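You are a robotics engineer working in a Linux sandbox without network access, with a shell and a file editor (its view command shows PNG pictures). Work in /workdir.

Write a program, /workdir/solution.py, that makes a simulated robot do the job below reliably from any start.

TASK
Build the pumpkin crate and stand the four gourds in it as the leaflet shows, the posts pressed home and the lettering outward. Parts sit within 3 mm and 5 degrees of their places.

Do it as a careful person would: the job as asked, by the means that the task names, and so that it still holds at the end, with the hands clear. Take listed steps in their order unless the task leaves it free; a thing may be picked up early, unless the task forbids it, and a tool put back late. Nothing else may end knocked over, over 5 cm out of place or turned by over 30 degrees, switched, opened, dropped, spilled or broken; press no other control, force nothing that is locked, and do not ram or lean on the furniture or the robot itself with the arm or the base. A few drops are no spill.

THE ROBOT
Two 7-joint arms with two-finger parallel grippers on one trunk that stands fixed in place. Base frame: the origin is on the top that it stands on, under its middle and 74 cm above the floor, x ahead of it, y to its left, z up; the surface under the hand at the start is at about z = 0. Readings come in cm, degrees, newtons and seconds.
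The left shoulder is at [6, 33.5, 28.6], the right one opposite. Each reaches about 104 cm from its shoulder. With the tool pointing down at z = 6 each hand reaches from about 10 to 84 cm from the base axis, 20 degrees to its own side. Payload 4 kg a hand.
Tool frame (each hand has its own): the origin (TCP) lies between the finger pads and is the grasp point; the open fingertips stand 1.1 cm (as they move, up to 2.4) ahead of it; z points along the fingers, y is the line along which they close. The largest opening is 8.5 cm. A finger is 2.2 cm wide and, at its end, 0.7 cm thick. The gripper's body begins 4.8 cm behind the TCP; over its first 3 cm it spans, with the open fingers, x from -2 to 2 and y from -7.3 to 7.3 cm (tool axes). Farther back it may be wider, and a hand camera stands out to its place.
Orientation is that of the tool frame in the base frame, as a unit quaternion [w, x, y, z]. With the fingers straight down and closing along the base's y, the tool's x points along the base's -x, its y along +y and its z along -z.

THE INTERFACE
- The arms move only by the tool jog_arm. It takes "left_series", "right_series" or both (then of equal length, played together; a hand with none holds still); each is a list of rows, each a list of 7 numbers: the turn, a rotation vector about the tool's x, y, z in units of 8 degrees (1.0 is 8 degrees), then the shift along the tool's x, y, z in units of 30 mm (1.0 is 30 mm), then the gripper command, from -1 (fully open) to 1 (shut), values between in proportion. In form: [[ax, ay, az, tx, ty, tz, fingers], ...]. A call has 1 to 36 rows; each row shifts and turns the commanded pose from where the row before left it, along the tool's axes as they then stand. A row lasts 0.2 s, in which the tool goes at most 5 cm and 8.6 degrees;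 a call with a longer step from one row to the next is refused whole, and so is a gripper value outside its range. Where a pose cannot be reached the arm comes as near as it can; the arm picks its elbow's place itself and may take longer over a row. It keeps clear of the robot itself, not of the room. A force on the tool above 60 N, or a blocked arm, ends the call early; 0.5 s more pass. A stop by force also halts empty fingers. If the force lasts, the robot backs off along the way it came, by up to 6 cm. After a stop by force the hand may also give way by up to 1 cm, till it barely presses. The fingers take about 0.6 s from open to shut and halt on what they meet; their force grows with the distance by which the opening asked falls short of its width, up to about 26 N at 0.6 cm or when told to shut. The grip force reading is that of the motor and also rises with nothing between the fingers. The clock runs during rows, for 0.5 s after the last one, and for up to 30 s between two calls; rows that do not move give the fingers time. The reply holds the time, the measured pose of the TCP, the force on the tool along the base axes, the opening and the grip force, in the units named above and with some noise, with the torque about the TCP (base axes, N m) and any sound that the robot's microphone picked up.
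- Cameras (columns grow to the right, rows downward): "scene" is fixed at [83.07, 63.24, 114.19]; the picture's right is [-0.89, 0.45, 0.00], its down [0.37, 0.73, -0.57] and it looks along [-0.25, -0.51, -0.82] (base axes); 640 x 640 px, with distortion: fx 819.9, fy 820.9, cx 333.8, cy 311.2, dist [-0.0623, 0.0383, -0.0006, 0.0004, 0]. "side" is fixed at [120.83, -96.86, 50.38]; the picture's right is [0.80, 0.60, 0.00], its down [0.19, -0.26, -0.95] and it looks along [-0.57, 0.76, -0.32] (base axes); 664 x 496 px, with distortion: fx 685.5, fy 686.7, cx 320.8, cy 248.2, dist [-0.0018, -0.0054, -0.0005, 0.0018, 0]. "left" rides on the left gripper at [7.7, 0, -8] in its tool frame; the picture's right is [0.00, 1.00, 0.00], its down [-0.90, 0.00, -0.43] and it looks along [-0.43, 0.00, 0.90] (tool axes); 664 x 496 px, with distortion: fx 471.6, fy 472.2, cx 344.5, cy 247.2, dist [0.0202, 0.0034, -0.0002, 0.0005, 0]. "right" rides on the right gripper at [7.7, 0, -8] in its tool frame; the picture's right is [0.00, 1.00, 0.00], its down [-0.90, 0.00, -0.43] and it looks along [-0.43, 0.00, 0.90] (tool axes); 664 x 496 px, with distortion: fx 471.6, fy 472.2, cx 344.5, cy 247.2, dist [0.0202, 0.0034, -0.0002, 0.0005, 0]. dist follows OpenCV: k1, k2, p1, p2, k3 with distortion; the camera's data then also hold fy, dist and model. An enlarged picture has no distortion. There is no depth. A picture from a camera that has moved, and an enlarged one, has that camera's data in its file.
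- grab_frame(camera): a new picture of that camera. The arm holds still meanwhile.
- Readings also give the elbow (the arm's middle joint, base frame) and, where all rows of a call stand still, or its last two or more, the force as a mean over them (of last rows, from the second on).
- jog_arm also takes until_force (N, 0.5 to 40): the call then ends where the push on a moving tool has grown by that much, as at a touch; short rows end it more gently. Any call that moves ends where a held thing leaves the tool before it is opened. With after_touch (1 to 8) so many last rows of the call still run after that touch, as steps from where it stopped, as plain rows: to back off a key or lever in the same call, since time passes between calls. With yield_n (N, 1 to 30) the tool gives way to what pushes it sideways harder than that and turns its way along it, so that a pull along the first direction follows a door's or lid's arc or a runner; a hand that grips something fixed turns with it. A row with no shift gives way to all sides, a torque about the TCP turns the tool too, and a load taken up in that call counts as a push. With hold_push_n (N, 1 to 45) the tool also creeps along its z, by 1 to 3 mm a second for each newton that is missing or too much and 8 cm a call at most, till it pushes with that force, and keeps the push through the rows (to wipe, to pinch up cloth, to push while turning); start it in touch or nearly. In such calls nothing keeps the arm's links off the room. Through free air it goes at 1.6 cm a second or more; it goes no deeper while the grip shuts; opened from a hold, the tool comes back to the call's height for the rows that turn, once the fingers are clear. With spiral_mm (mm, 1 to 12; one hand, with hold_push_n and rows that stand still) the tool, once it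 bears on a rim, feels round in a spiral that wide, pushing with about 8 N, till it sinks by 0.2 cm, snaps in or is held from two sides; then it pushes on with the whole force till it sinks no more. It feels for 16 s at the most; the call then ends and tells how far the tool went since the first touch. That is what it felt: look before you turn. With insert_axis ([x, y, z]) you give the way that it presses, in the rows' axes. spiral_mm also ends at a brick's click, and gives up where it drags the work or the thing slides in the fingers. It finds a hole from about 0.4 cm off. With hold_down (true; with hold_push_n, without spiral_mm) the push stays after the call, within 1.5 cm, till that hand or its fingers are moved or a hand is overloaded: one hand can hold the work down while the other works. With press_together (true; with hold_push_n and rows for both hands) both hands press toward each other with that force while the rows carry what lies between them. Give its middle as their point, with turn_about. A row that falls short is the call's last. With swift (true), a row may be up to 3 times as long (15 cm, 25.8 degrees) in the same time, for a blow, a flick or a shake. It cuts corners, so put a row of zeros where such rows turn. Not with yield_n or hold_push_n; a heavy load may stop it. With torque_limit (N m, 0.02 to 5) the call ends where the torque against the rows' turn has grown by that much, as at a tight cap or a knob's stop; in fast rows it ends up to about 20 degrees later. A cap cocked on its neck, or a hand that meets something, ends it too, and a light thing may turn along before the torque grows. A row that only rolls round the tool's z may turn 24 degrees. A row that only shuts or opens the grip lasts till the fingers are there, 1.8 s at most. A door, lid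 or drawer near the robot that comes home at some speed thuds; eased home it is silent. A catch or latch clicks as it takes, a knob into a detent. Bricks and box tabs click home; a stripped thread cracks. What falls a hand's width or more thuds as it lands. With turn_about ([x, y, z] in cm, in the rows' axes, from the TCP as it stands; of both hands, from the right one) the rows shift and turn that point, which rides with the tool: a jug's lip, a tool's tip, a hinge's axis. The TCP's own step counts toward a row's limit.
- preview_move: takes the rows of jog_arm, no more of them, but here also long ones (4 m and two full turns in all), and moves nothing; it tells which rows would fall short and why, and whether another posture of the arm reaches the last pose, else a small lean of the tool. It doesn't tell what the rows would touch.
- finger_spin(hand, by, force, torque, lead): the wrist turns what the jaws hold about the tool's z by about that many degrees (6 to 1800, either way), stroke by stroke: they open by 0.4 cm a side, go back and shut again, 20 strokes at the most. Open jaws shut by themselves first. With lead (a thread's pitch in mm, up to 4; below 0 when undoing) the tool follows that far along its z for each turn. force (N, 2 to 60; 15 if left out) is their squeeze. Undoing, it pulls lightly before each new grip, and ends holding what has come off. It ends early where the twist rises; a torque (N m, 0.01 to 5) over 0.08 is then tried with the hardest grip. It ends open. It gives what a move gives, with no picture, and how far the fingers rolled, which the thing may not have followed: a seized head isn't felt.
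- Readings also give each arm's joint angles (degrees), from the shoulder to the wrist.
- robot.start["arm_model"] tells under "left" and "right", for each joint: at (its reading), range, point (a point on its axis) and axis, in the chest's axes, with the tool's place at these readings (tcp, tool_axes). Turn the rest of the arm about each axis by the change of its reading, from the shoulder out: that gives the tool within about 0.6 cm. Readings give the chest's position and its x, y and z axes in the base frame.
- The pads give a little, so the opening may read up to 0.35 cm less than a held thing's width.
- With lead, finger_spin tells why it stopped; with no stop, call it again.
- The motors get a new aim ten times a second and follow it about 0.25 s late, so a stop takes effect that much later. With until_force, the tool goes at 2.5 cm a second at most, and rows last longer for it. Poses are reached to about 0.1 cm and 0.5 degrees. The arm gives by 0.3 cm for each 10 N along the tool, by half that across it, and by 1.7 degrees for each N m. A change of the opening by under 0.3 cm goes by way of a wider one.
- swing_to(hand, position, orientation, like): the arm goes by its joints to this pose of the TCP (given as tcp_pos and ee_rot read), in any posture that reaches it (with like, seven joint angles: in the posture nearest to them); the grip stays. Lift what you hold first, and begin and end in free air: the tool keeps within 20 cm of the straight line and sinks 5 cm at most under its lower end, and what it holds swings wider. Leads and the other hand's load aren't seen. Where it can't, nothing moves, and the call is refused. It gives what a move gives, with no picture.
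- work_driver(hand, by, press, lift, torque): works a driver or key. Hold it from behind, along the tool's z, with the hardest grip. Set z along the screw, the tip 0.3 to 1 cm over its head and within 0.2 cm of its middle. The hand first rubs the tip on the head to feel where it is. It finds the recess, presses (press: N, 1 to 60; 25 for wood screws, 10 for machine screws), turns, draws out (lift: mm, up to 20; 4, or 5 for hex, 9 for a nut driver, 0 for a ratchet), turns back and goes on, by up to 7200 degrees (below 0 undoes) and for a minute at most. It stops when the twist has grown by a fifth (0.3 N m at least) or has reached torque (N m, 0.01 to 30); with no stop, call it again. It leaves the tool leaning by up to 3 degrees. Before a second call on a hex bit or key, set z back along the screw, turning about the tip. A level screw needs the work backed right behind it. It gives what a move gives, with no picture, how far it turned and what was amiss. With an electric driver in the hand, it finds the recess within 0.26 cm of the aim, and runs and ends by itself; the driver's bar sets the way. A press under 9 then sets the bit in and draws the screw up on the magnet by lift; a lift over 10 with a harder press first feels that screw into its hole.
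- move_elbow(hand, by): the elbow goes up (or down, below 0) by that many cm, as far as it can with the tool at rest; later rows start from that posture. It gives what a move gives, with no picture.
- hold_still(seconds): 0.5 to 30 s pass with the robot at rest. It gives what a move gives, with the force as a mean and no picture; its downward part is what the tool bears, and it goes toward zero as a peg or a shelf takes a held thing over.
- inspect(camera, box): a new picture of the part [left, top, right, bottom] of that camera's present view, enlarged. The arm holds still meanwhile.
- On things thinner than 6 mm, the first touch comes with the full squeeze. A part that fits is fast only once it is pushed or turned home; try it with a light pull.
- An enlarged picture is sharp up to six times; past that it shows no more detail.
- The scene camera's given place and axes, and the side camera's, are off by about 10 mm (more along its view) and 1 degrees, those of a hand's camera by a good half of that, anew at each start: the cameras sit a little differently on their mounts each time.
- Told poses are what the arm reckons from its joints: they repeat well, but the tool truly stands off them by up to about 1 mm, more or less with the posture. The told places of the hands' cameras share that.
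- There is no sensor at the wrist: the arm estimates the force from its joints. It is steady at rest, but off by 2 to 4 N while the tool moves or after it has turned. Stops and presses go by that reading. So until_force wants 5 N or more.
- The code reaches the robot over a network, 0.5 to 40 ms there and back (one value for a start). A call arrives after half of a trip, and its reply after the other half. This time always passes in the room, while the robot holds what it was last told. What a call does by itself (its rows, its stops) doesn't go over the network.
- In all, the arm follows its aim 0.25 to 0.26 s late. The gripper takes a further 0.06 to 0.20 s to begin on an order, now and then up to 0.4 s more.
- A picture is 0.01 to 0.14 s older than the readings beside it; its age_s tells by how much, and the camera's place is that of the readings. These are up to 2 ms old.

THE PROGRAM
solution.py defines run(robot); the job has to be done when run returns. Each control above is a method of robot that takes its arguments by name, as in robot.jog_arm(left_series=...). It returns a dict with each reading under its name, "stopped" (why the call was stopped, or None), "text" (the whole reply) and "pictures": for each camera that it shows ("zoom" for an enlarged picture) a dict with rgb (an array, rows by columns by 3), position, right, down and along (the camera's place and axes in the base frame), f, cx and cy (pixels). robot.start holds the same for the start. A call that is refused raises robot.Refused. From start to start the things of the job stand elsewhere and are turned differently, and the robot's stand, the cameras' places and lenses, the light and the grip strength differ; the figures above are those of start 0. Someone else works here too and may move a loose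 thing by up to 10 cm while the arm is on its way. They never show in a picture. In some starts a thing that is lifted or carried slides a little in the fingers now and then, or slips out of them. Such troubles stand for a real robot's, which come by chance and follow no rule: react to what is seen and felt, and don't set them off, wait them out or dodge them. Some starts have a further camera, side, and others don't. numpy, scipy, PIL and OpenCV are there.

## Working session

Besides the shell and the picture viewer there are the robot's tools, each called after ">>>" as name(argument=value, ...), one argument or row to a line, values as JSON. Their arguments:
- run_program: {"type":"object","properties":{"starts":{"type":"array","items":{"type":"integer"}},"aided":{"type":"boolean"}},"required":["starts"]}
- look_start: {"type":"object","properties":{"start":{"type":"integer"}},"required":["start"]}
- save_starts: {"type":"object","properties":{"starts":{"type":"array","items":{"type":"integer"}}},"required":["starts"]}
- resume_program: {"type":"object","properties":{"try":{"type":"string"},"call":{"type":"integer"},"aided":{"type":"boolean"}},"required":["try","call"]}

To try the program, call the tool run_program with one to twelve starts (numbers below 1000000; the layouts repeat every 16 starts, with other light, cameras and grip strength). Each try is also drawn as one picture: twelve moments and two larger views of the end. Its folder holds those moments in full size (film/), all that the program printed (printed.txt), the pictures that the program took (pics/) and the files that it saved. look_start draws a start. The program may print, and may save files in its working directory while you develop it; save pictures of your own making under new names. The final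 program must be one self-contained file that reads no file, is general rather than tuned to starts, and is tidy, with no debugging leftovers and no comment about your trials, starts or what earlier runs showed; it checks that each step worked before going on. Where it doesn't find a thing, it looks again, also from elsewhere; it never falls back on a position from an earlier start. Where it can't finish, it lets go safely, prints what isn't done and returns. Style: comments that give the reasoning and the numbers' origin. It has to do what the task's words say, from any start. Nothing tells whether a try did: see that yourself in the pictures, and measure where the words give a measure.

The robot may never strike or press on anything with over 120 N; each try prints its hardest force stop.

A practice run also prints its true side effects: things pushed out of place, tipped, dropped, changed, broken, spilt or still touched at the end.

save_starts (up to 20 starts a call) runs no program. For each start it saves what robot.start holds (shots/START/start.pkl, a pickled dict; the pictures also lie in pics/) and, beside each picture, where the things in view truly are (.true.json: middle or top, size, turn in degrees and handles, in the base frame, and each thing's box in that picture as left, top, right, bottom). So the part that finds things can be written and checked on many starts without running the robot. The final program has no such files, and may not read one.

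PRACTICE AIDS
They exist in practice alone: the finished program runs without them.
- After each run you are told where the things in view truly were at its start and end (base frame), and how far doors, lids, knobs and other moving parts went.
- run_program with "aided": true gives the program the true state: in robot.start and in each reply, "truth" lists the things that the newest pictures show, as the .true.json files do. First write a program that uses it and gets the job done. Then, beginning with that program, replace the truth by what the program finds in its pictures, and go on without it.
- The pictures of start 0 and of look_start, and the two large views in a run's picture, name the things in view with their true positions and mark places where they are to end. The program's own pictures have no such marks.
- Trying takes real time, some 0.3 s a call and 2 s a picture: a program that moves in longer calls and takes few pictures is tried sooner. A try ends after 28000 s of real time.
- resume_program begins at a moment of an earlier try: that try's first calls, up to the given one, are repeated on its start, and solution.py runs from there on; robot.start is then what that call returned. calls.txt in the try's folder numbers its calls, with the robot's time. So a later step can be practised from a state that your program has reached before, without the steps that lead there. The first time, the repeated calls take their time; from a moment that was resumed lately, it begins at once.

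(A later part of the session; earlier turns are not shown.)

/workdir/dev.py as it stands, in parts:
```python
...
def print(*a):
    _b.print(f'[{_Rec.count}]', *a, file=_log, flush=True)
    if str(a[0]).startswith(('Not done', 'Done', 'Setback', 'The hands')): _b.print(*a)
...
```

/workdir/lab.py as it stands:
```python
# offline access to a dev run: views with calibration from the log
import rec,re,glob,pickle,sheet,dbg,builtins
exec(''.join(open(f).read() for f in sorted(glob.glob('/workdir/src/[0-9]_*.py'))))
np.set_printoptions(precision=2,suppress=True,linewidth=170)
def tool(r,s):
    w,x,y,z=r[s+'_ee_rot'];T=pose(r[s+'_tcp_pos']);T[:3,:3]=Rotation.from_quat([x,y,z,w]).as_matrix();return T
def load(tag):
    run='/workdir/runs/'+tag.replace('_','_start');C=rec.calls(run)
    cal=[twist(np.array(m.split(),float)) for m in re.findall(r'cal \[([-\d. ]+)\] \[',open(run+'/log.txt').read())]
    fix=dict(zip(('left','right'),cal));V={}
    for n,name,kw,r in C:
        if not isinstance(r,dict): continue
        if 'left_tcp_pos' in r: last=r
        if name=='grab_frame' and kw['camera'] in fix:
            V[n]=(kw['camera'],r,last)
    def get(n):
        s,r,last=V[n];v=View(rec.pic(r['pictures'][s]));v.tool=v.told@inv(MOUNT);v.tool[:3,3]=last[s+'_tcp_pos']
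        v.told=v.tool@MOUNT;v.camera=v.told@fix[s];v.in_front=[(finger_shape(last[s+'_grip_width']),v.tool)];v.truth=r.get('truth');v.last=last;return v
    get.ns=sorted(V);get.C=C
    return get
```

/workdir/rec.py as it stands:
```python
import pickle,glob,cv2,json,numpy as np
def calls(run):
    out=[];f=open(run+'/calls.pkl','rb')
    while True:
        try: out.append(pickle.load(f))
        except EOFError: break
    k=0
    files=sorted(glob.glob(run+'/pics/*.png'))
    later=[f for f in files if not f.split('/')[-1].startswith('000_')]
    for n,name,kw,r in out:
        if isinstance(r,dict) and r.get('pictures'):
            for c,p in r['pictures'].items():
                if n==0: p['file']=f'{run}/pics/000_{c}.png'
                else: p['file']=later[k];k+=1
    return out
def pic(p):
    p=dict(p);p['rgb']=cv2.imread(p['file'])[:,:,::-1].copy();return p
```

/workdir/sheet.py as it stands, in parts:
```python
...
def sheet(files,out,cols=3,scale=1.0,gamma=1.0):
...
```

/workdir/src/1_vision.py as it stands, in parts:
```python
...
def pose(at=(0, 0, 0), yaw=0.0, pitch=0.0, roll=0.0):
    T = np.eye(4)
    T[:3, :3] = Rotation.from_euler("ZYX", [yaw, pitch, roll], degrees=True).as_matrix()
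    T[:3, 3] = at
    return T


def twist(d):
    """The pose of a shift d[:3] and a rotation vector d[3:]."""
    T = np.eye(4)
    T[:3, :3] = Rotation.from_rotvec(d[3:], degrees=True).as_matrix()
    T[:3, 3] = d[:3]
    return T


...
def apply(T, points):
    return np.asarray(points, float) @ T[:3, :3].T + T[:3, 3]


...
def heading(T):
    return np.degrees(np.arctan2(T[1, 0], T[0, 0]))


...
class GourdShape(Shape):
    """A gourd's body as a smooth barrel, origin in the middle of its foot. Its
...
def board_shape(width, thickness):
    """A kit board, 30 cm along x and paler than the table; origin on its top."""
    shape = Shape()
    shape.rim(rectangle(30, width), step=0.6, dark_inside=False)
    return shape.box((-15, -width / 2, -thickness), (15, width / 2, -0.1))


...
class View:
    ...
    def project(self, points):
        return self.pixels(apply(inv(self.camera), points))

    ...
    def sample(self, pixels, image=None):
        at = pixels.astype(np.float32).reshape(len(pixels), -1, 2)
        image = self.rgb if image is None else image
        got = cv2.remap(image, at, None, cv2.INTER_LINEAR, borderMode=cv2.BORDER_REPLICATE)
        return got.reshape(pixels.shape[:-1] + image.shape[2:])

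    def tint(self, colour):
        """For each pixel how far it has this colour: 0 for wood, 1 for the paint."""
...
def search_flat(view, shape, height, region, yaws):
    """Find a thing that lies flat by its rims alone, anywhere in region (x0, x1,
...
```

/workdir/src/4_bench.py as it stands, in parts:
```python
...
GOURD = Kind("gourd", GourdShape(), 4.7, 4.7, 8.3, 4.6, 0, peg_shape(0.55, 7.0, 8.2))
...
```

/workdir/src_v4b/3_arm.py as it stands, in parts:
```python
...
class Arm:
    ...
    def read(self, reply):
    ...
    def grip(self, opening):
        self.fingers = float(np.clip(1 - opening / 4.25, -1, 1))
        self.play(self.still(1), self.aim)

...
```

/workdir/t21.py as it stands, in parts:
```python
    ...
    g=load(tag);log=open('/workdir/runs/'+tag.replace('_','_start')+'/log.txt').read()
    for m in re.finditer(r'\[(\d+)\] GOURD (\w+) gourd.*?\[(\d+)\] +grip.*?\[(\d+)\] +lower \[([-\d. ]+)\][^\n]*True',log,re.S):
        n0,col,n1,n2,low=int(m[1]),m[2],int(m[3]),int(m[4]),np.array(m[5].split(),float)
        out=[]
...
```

```bash
cd /workdir; cat > t22.py <<'E'
from lab import *
import sys
def contour(view,colour):
    middle=view.project(apply(view.tool,(0,0,GOURD.grasp-GourdShape.WAIST)))
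    a=np.radians(np.arange(-160,-19,4))
    rays=middle+np.arange(60,260)[:,None]*np.c_[np.cos(a),np.sin(a)][:,None]
    t=view.sample(rays,view.tint(colour))
    return 60+np.cumsum(np.clip(t,0,1)-.55,axis=1).argmax(1),middle,a
ims=[]
for tag in sys.argv[1:]:
    g=load(tag);log=open('/workdir/runs/'+tag.replace('_','_start')+'/log.txt').read()
    for m in re.finditer(r'\[(\d+)\] GOURD (\w+) gourd.*?\[(\d+)\] +grip.*?\[(\d+)\] +lower \[([-\d. ]+)\][^\n]*True',log,re.S):
        n0,col,n1,n2,low=int(m[1]),m[2],int(m[3]),int(m[4]),np.array(m[5].split(),float)
        ns=[n1-1]+[n for n in g.ns if n1<n<n2][:2];cs=[]
        if len(ns)<3 or ns[0] not in g.ns: continue
        for n in ns:
            v=g(n);c,mid,a=contour(v,col);cs.append(c)
            im=(255*(v.rgb[...,::-1]/255)**.7).astype(np.uint8).copy()
            for p in mid+c[:,None]*np.c_[np.cos(a),np.sin(a)]: cv2.circle(im,tuple(p.astype(int)),3,(255,0,0),-1)
            if col=='green' and len(ims)<24: ims.append(im[150:,130:560])
        builtins.print(tag,n0,col,low[2],'pre',np.percentile(abs(cs[1]-cs[0]),(50,70,90)),'low',np.percentile(abs(cs[2]-cs[1]),(50,70,90)))
sheet.sheet(ims,'v/t.png',6,.6)
E
python t22.py 019_101 019_102 019_103 019_104 019_105 019_106 019_107 014_1 014_2
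```

```text
019_101 494 green -0.12 pre [10.5 12.  17.5] low [0. 1. 1.]
019_101 515 orange 0.07 pre [3. 4. 6.] low [1. 1. 2.]
019_101 536 orange -0.04 pre [ 4.5  5.5 96.5] low [0.  1.  6.5]
019_101 557 green -0.16 pre [20.5 33.  88.5] low [ 7.  18.5 27. ]
019_102 383 green -0.11 pre [ 7.5 10.  16. ] low [0. 1. 1.]
019_102 405 orange -0.1 pre [3. 5. 8.] low [0.5 1.  2. ]
019_102 425 orange 1.33 pre [  8.  10. 105.] low [0.5 1.  4. ]
019_102 447 green -0.09 pre [16.5 26.  81.5] low [ 2.  11.5 25. ]
019_103 328 green -0.1 pre [10.5 13.  20. ] low [0. 0. 1.]
019_103 349 orange -0.09 pre [3.  5.  8.5] low [1. 1. 3.]
019_103 370 orange -0.13 pre [ 3.   4.  48.5] low [1. 1. 7.]
019_103 391 green -0.09 pre [15.5 29.  81. ] low [ 2.  15.  24.5]
019_104 347 green -0.09 pre [ 7.5  9.5 13. ] low [1. 1. 2.]
019_104 368 orange -0.07 pre [3.  4.  6.5] low [1. 1. 2.]
019_104 389 orange -0.07 pre [ 2.  3. 88.] low [ 0.   1.  10.5]
019_104 409 green -0.1 pre [21.  37.5 81. ] low [ 5. 19. 26.]
019_105 419 green -0.13 pre [ 7.  10.  15.5] low [0.  0.5 1. ]
019_105 440 orange -0.11 pre [3.  4.  5.5] low [1. 1. 3.]
019_105 461 orange -0.05 pre [  2.    3.  106.5] low [1.  1.  7.5]
019_105 481 green -0.09 pre [20. 35. 91.] low [14.  18.5 25. ]
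019_106 366 green -0.07 pre [ 7.  9. 16.] low [0. 1. 1.]
019_106 387 orange -0.1 pre [4.  4.5 7. ] low [1. 1. 2.]
019_106 407 orange -0.11 pre [  4.    4.5 103. ] low [0.  1.  9.5]
019_106 428 green -0.14 pre [19.  32.5 86.5] low [10.5 19.5 27. ]
019_107 329 green -0.09 pre [ 8.  10.5 15.5] low [0. 1. 1.]
019_107 350 orange -0.1 pre [3.  4.5 7. ] low [1. 1. 2.]
019_107 371 orange -0.02 pre [3. 3. 5.] low [0. 1. 1.]
019_107 391 green -0.09 pre [16.5 27.  69.5] low [ 1.  14.  24.5]
014_1 328 green -0.1 pre [ 8.  11.  20.5] low [0. 1. 1.]
014_1 348 orange -0.08 pre [4.  5.  8.5] low [0. 1. 2.]
014_1 368 orange -0.11 pre [  3.    3.  107.5] low [0.5 1.  7.5]
014_1 389 green -0.06 pre [19.5 34.  81.5] low [ 5. 19. 29.]
014_2 336 green -0.09 pre [10. 11. 14.] low [0. 1. 1.]
014_2 357 orange -0.08 pre [4.  5.  6.5] low [1. 1. 3.]
014_2 376 orange -0.1 pre [  2.5   4.  100. ] low [0.5 1.  8.5]
014_2 395 green -0.07 pre [16.5 29.  88. ] low [ 4. 18. 25.]
```

View /workdir/v/t.png

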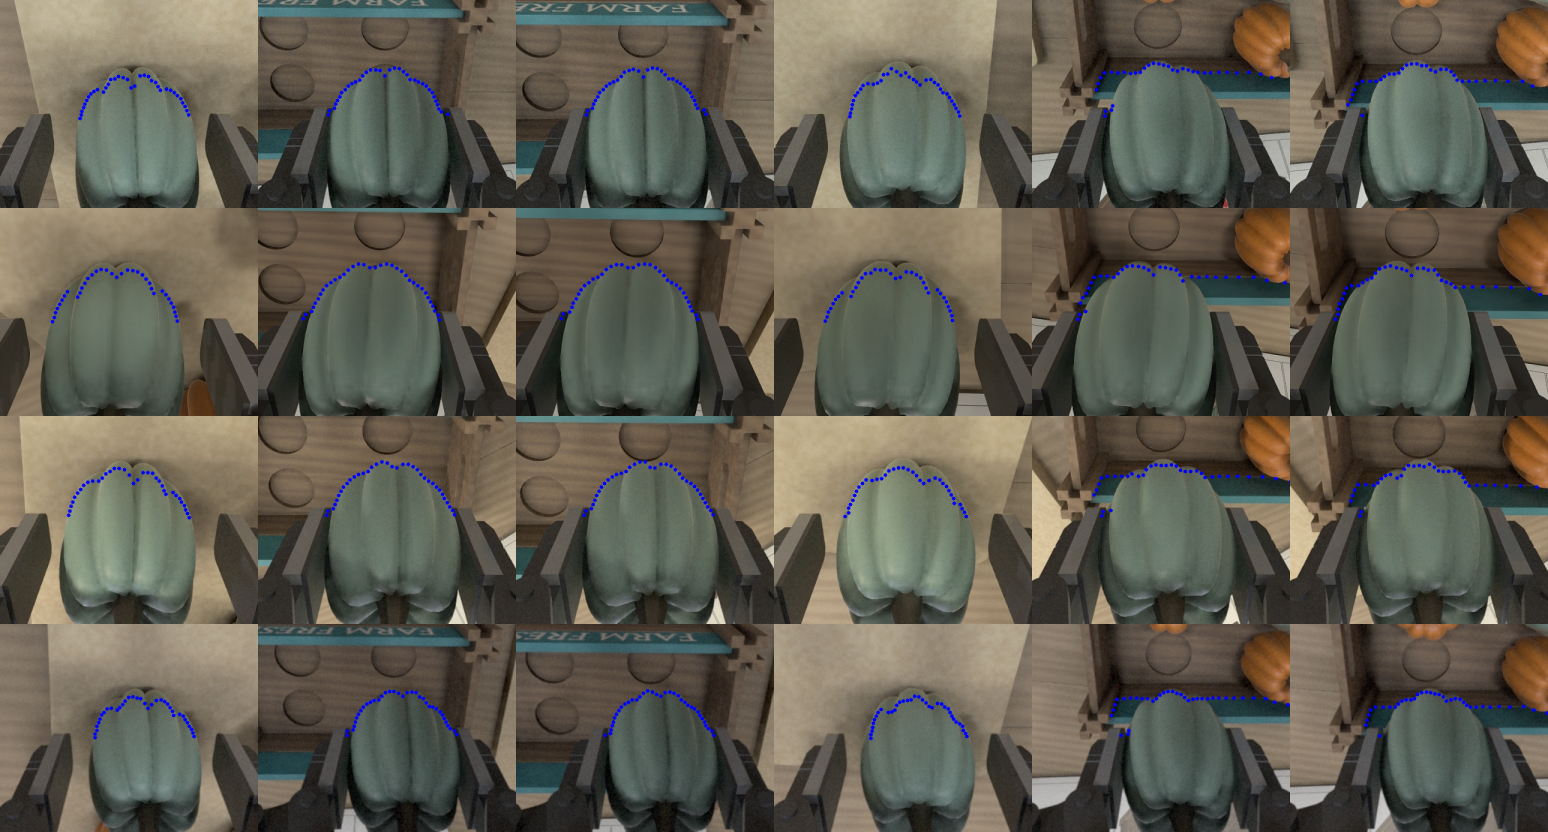

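```bash
cd /workdir; cat > t23.py <<'E'
from lab import *
import sys
for tag in sys.argv[1:]:
    g=load(tag);log=open('/workdir/runs/'+tag.replace('_','_start')+'/log.txt').read()
    m=re.findall(r'\[(\d+)\] +board \[([-\d. ]+)\]',log)[1];B=twist(np.array(m[1].split(),float))
    v=g([n for n in g.ns if n>int(m[0])][0]);t=v.tint('teal');out=[]
    for x in (12.5,7.5,2.5,-2.5):
        T=B@pose((x,0,-1),90)
        out.append([round(float(v.sample(v.project(apply(T,[(u,0,z) for u in np.linspace(-7,7,15)])),t).mean()),2) for z in (1.5,2.7,3)])
    builtins.print(tag,out)
E
python t23.py 019_100 019_101 019_102 019_103 019_104 019_105 019_106 019_107 014_0 014_1 014_2 014_3 016_4
```

```text
019_100 [[0.01, 0.01, 0.01], [-0.09, -0.09, -0.09], [-0.09, -0.09, -0.09], [1.1, 1.13, 1.12]]
019_101 [[-0.14, -0.09, -0.1], [-0.07, -0.09, -0.1], [1.1, 1.11, 1.11], [1.07, 1.12, 1.11]]
019_102 [[-0.08, -0.08, -0.08], [-0.09, -0.09, -0.09], [1.08, 1.12, 1.11], [0.96, 1.12, 1.1]]
019_103 [[-0.14, -0.09, -0.1], [-0.06, -0.1, -0.1], [1.13, 1.13, 1.13], [1.08, 1.14, 1.14]]
019_104 [[-0.17, -0.09, -0.09], [-0.08, -0.09, -0.09], [1.13, 1.12, 1.12], [1.11, 1.14, 1.13]]
019_105 [[-0.13, -0.08, -0.09], [-0.08, -0.09, -0.09], [1.12, 1.12, 1.12], [1.07, 1.12, 1.11]]
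019_106 [[0.0, -0.02, -0.02], [0.03, 0.04, 0.05], [0.03, 0.03, 0.03], [0.03, 0.01, 0.01]]
019_107 [[-0.15, -0.07, -0.08], [-0.07, -0.09, -0.09], [1.09, 1.09, 1.09], [1.06, 1.1, 1.1]]
014_0 [[-0.17, -0.08, -0.09], [-0.07, -0.09, -0.09], [1.11, 1.11, 1.11], [1.08, 1.11, 1.11]]
014_1 [[-0.13, -0.08, -0.08], [-0.07, -0.08, -0.09], [1.09, 1.08, 1.08], [1.07, 1.11, 1.11]]
014_2 [[-0.07, -0.09, -0.09], [-0.08, -0.08, -0.08], [1.08, 1.13, 1.13], [0.91, 1.13, 1.13]]
014_3 [[-0.18, -0.08, -0.09], [-0.08, -0.09, -0.1], [1.11, 1.1, 1.1], [1.09, 1.11, 1.11]]
016_4 [[-0.06, -0.08, -0.09], [-0.09, -0.09, -0.09], [1.11, 1.14, 1.14], [1.05, 1.13, 1.12]]
```

```bash
cd /workdir; grep -H ' board \[' runs/019*/log.txt runs/014*/log.txt | sed 's/runs.//;s/.log.txt//' | cut -c1-110
```

```text
019_start100:[16]    board [48.31 30.01  1.8   0.    0.   12.15] 0.92 587
019_start100:[34]    board [ 52.4  -25.89   1.5    0.     0.     0.8 ] 0.62 440
019_start101:[16]    board [52.37 24.71  1.8   0.    0.    3.17] 0.92 719
019_start101:[33]    board [ 51.05 -29.27   1.5    0.     0.     4.2 ] 0.95 743
019_start101:[177]    board [ 51.01 -29.26   1.5    0.     0.     4.25] 0.94 504
019_start101:[282]    board [ 50.95 -29.22   1.5    0.     0.     4.29] 0.9 308
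019_start102:[16]    board [45.47 25.09  1.8   0.    0.    8.42] 0.96 532
019_start102:[33]    board [ 45.71 -29.08   1.5    0.     0.    -4.09] 0.95 640
019_start102:[78]    board [45.41 25.06  1.8   0.    0.    8.43] 0.96 304
019_start103:[16]    board [51.74 24.29  1.8   0.    0.   -5.51] 0.92 743
019_start103:[33]    board [ 51.56 -31.38   1.5    0.     0.     1.98] 0.94 725
019_start104:[18]    board [53.3  19.66  1.8   0.    0.   -4.72] 0.91 790
019_start104:[35]    board [ 51.96 -35.89   1.5    0.     0.     6.14] 0.96 641
019_start105:[16]    board [52.55 24.68  1.8   0.    0.    6.68] 0.9 727
019_start105:[33]    board [ 50.39 -28.27   1.5    0.     0.    -3.36] 0.93 732
019_start105:[78]    board [52.54 24.69  1.8   0.    0.    6.64] 0.92 491
019_start106:[16]    board [46.62 19.19  1.8   0.    0.   -3.42] 0.93 618
019_start106:[33]    board [ 55.81 -33.22   1.5   -0.    -0.   -90.13] 0.15 103
019_start106:[35]    board [ 46.7  -35.5    1.5    0.     0.    -1.39] 0.99 578
019_start106:[319]    board [ 46.65 -35.41   1.5    0.     0.    -1.57] 0.96 110
019_start107:[16]    board [51.96 35.    1.8   0.    0.    2.36] 0.92 696
019_start107:[33]    board [ 51.73 -19.18   1.5    0.     0.    -1.41] 0.92 512
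014_start0:[16]    board [53.53 24.85  1.8   0.    0.   -3.39] 0.92 760
014_start0:[33]    board [ 52.03 -29.06   1.5    0.     0.    -9.81] 0.95 681
014_start0:[246]    board [ 51.99 -29.06   1.5    0.     0.    -9.77] 0.96 290
014_start0:[310]    board [ 51.98 -29.07   1.5    0.     0.    -9.81] 0.96 337
014_start0:[384]    board [ 52.01 -29.05   1.5    0.     0.    -9.81] 0.95 334
014_start1:[16]    board [50.99 24.6   1.8   0.    0.   -0.1 ] 0.92 706
014_start1:[33]    board [ 51.12 -26.63   1.5    0.     0.     0.94] 0.93 725
014_start2:[16]    board [47.01 24.21  1.8   0.    0.    0.27] 0.93 583
014_start2:[33]    board [ 45.64 -31.23   1.5    0.     0.    -0.19] 0.96 666
014_start3:[16]    board [50.52 25.35  1.8   0.    0.    7.56] 0.9 554
014_start3:[33]    board [ 51.7  -30.4    1.5    0.     0.   -17.88] 0.96 691
014_start3:[281]    board [ 51.74 -30.42   1.5    0.     0.   -17.71] 0.98 191
014_start3:[315]    board [ 51.72 -30.41   1.5    0.     0.   -17.71] 0.98 190
014_start3:[367]    board [ 51.73 -30.41   1.5    0.     0.   -17.7 ] 0.98 192
```

```bash
cd /workdir; cat > t24.py <<'E'
from lab import *
import sys,copy
ims=[]
for tag in sys.argv[1:]:
    g=load(tag);log=open('/workdir/runs/'+tag.replace('_','_start')+'/log.txt').read()
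    ms=re.findall(r'\[(\d+)\] +board \[([-\d. ]+)\] ([\d.]+)',log)
    for n,B,sh in ms:
        if int(n)>40: continue
        B=np.array(B.split(),float);v=g(int(n));left=B[1]>0;shape=board_shape(*((19,1.8) if left else (21.5,1.5)));out=[]
        region=(32,66,10,50) if left else (32,66,-50,-10)
        for name,rgb in (('mean',v.rgb),('green',v.rgb[...,[1,1,1]]),('2g-r',np.dstack([np.maximum(2*v.rgb[...,1]-v.rgb[...,0],0)]*3))):
            w=copy.copy(v);w.rgb=rgb
            T=search_flat(w,shape,B[2],region,np.arange(-90,90,2));out.append(np.r_[T[:2,3]-B[:2],heading(T)-B[5]].round(1))
        builtins.print(tag,n,sh,*out)
        if float(sh)<.7: ims+=[v.rgb[...,::-1].astype(np.uint8),np.dstack([np.clip(2*v.rgb[...,1]-v.rgb[...,0],0,255)]*3).astype(np.uint8)]
sheet.sheet(ims,'v/t.png',4,.7)
E
python t24.py 019_100 019_101 019_102 019_103 019_104 019_105 019_106 019_107 014_0 014_1 014_2 014_3
```

```text
019_100 16 0.92 [ 0.1 -0.  -0.2] [ 0.1 -0.  -0.2] [ 0.1 -0.  -0.2]
019_100 34 0.62 [-1.  -0.1 -0.8] [-1.  -0.1 -0.8] [-5.  -0.1 -0.8]
019_101 16 0.92 [0.  0.1 0.8] [0.  0.1 0.8] [0.  0.1 0.8]
019_101 33 0.95 [-0.1  0.1 -0.2] [-0.1  0.1 -0.2] [-0.1  0.1 -0.2]
019_102 16 0.96 [-0.1 -0.1 -0.4] [-0.1 -0.1 -0.4] [-0.1 -0.1 -0.4]
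019_102 33 0.95 [-0.1  0.1  0.1] [-0.1  0.1  0.1] [-0.1  0.1  0.1]
019_103 16 0.92 [ 0.1 -0.1 -0.5] [ 0.1 -0.1 -0.5] [ 0.1 -0.1 -0.5]
019_103 33 0.94 [ 0. -0.  0.] [-0.2 -0.   0. ] [-0.2 -0.   0. ]
019_104 18 0.91 [-0.1 -0.1  0.7] [-0.1 -0.1  0.7] [-0.1 -0.1  0.7]
019_104 35 0.96 [-0.2  0.1 -0.1] [-0.2  0.1 -0.1] [-0.2 -0.1 -0.1]
019_105 16 0.9 [ 0.  -0.1 -0.7] [ 0.  -0.1 -0.7] [ 0.   0.1 -0.7]
019_105 33 0.93 [ 0.   0.1 -0.6] [ 0.   0.1 -0.6] [ 0.   0.1 -0.6]
019_106 16 0.93 [-0.2  0.  -0.6] [-0.   0.  -0.6] [-0.   0.  -0.6]
019_106 33 0.15 [-0.   1.8  0.1] [-0.   1.8  0.1] [-0.   1.8  0.1]
019_106 35 0.99 [-0.1  0.1 -0.6] [-0.1  0.1 -0.6] [-0.1  0.1 -0.6]
019_107 16 0.92 [ 0.   0.  -0.4] [ 0.   0.  -0.4] [ 0.   0.  -0.4]
019_107 33 0.92 [-0.1 -0.  -0.6] [-0.1 -0.  -0.6] [-0.1 -0.  -0.6]
014_0 16 0.92 [-0.1 -0.  -0.6] [-0.1 -0.  -0.6] [-0.1 -0.  -0.6]
014_0 33 0.95 [-0.   0.1 -0.2] [-0.   0.1 -0.2] [-0.   0.1 -0.2]
014_1 16 0.92 [0.  0.  0.1] [0.  0.  0.1] [0.  0.  0.1]
014_1 33 0.93 [-0.1  0.  -0.9] [-0.1  0.  -0.9] [-0.1  0.  -0.9]
014_2 16 0.93 [-0.  -0.  -0.3] [-0.  -0.  -0.3] [-0.  -0.  -0.3]
014_2 33 0.96 [-0.   0.   0.2] [-0.   0.   0.2] [-0.   0.   0.2]
014_3 16 0.9 [0.1 0.1 0.4] [0.1 0.1 0.4] [0.1 0.1 0.4]
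014_3 33 0.96 [-0.1  0.  -0.1] [-0.1  0.  -0.1] [-0.1  0.  -0.1]
```

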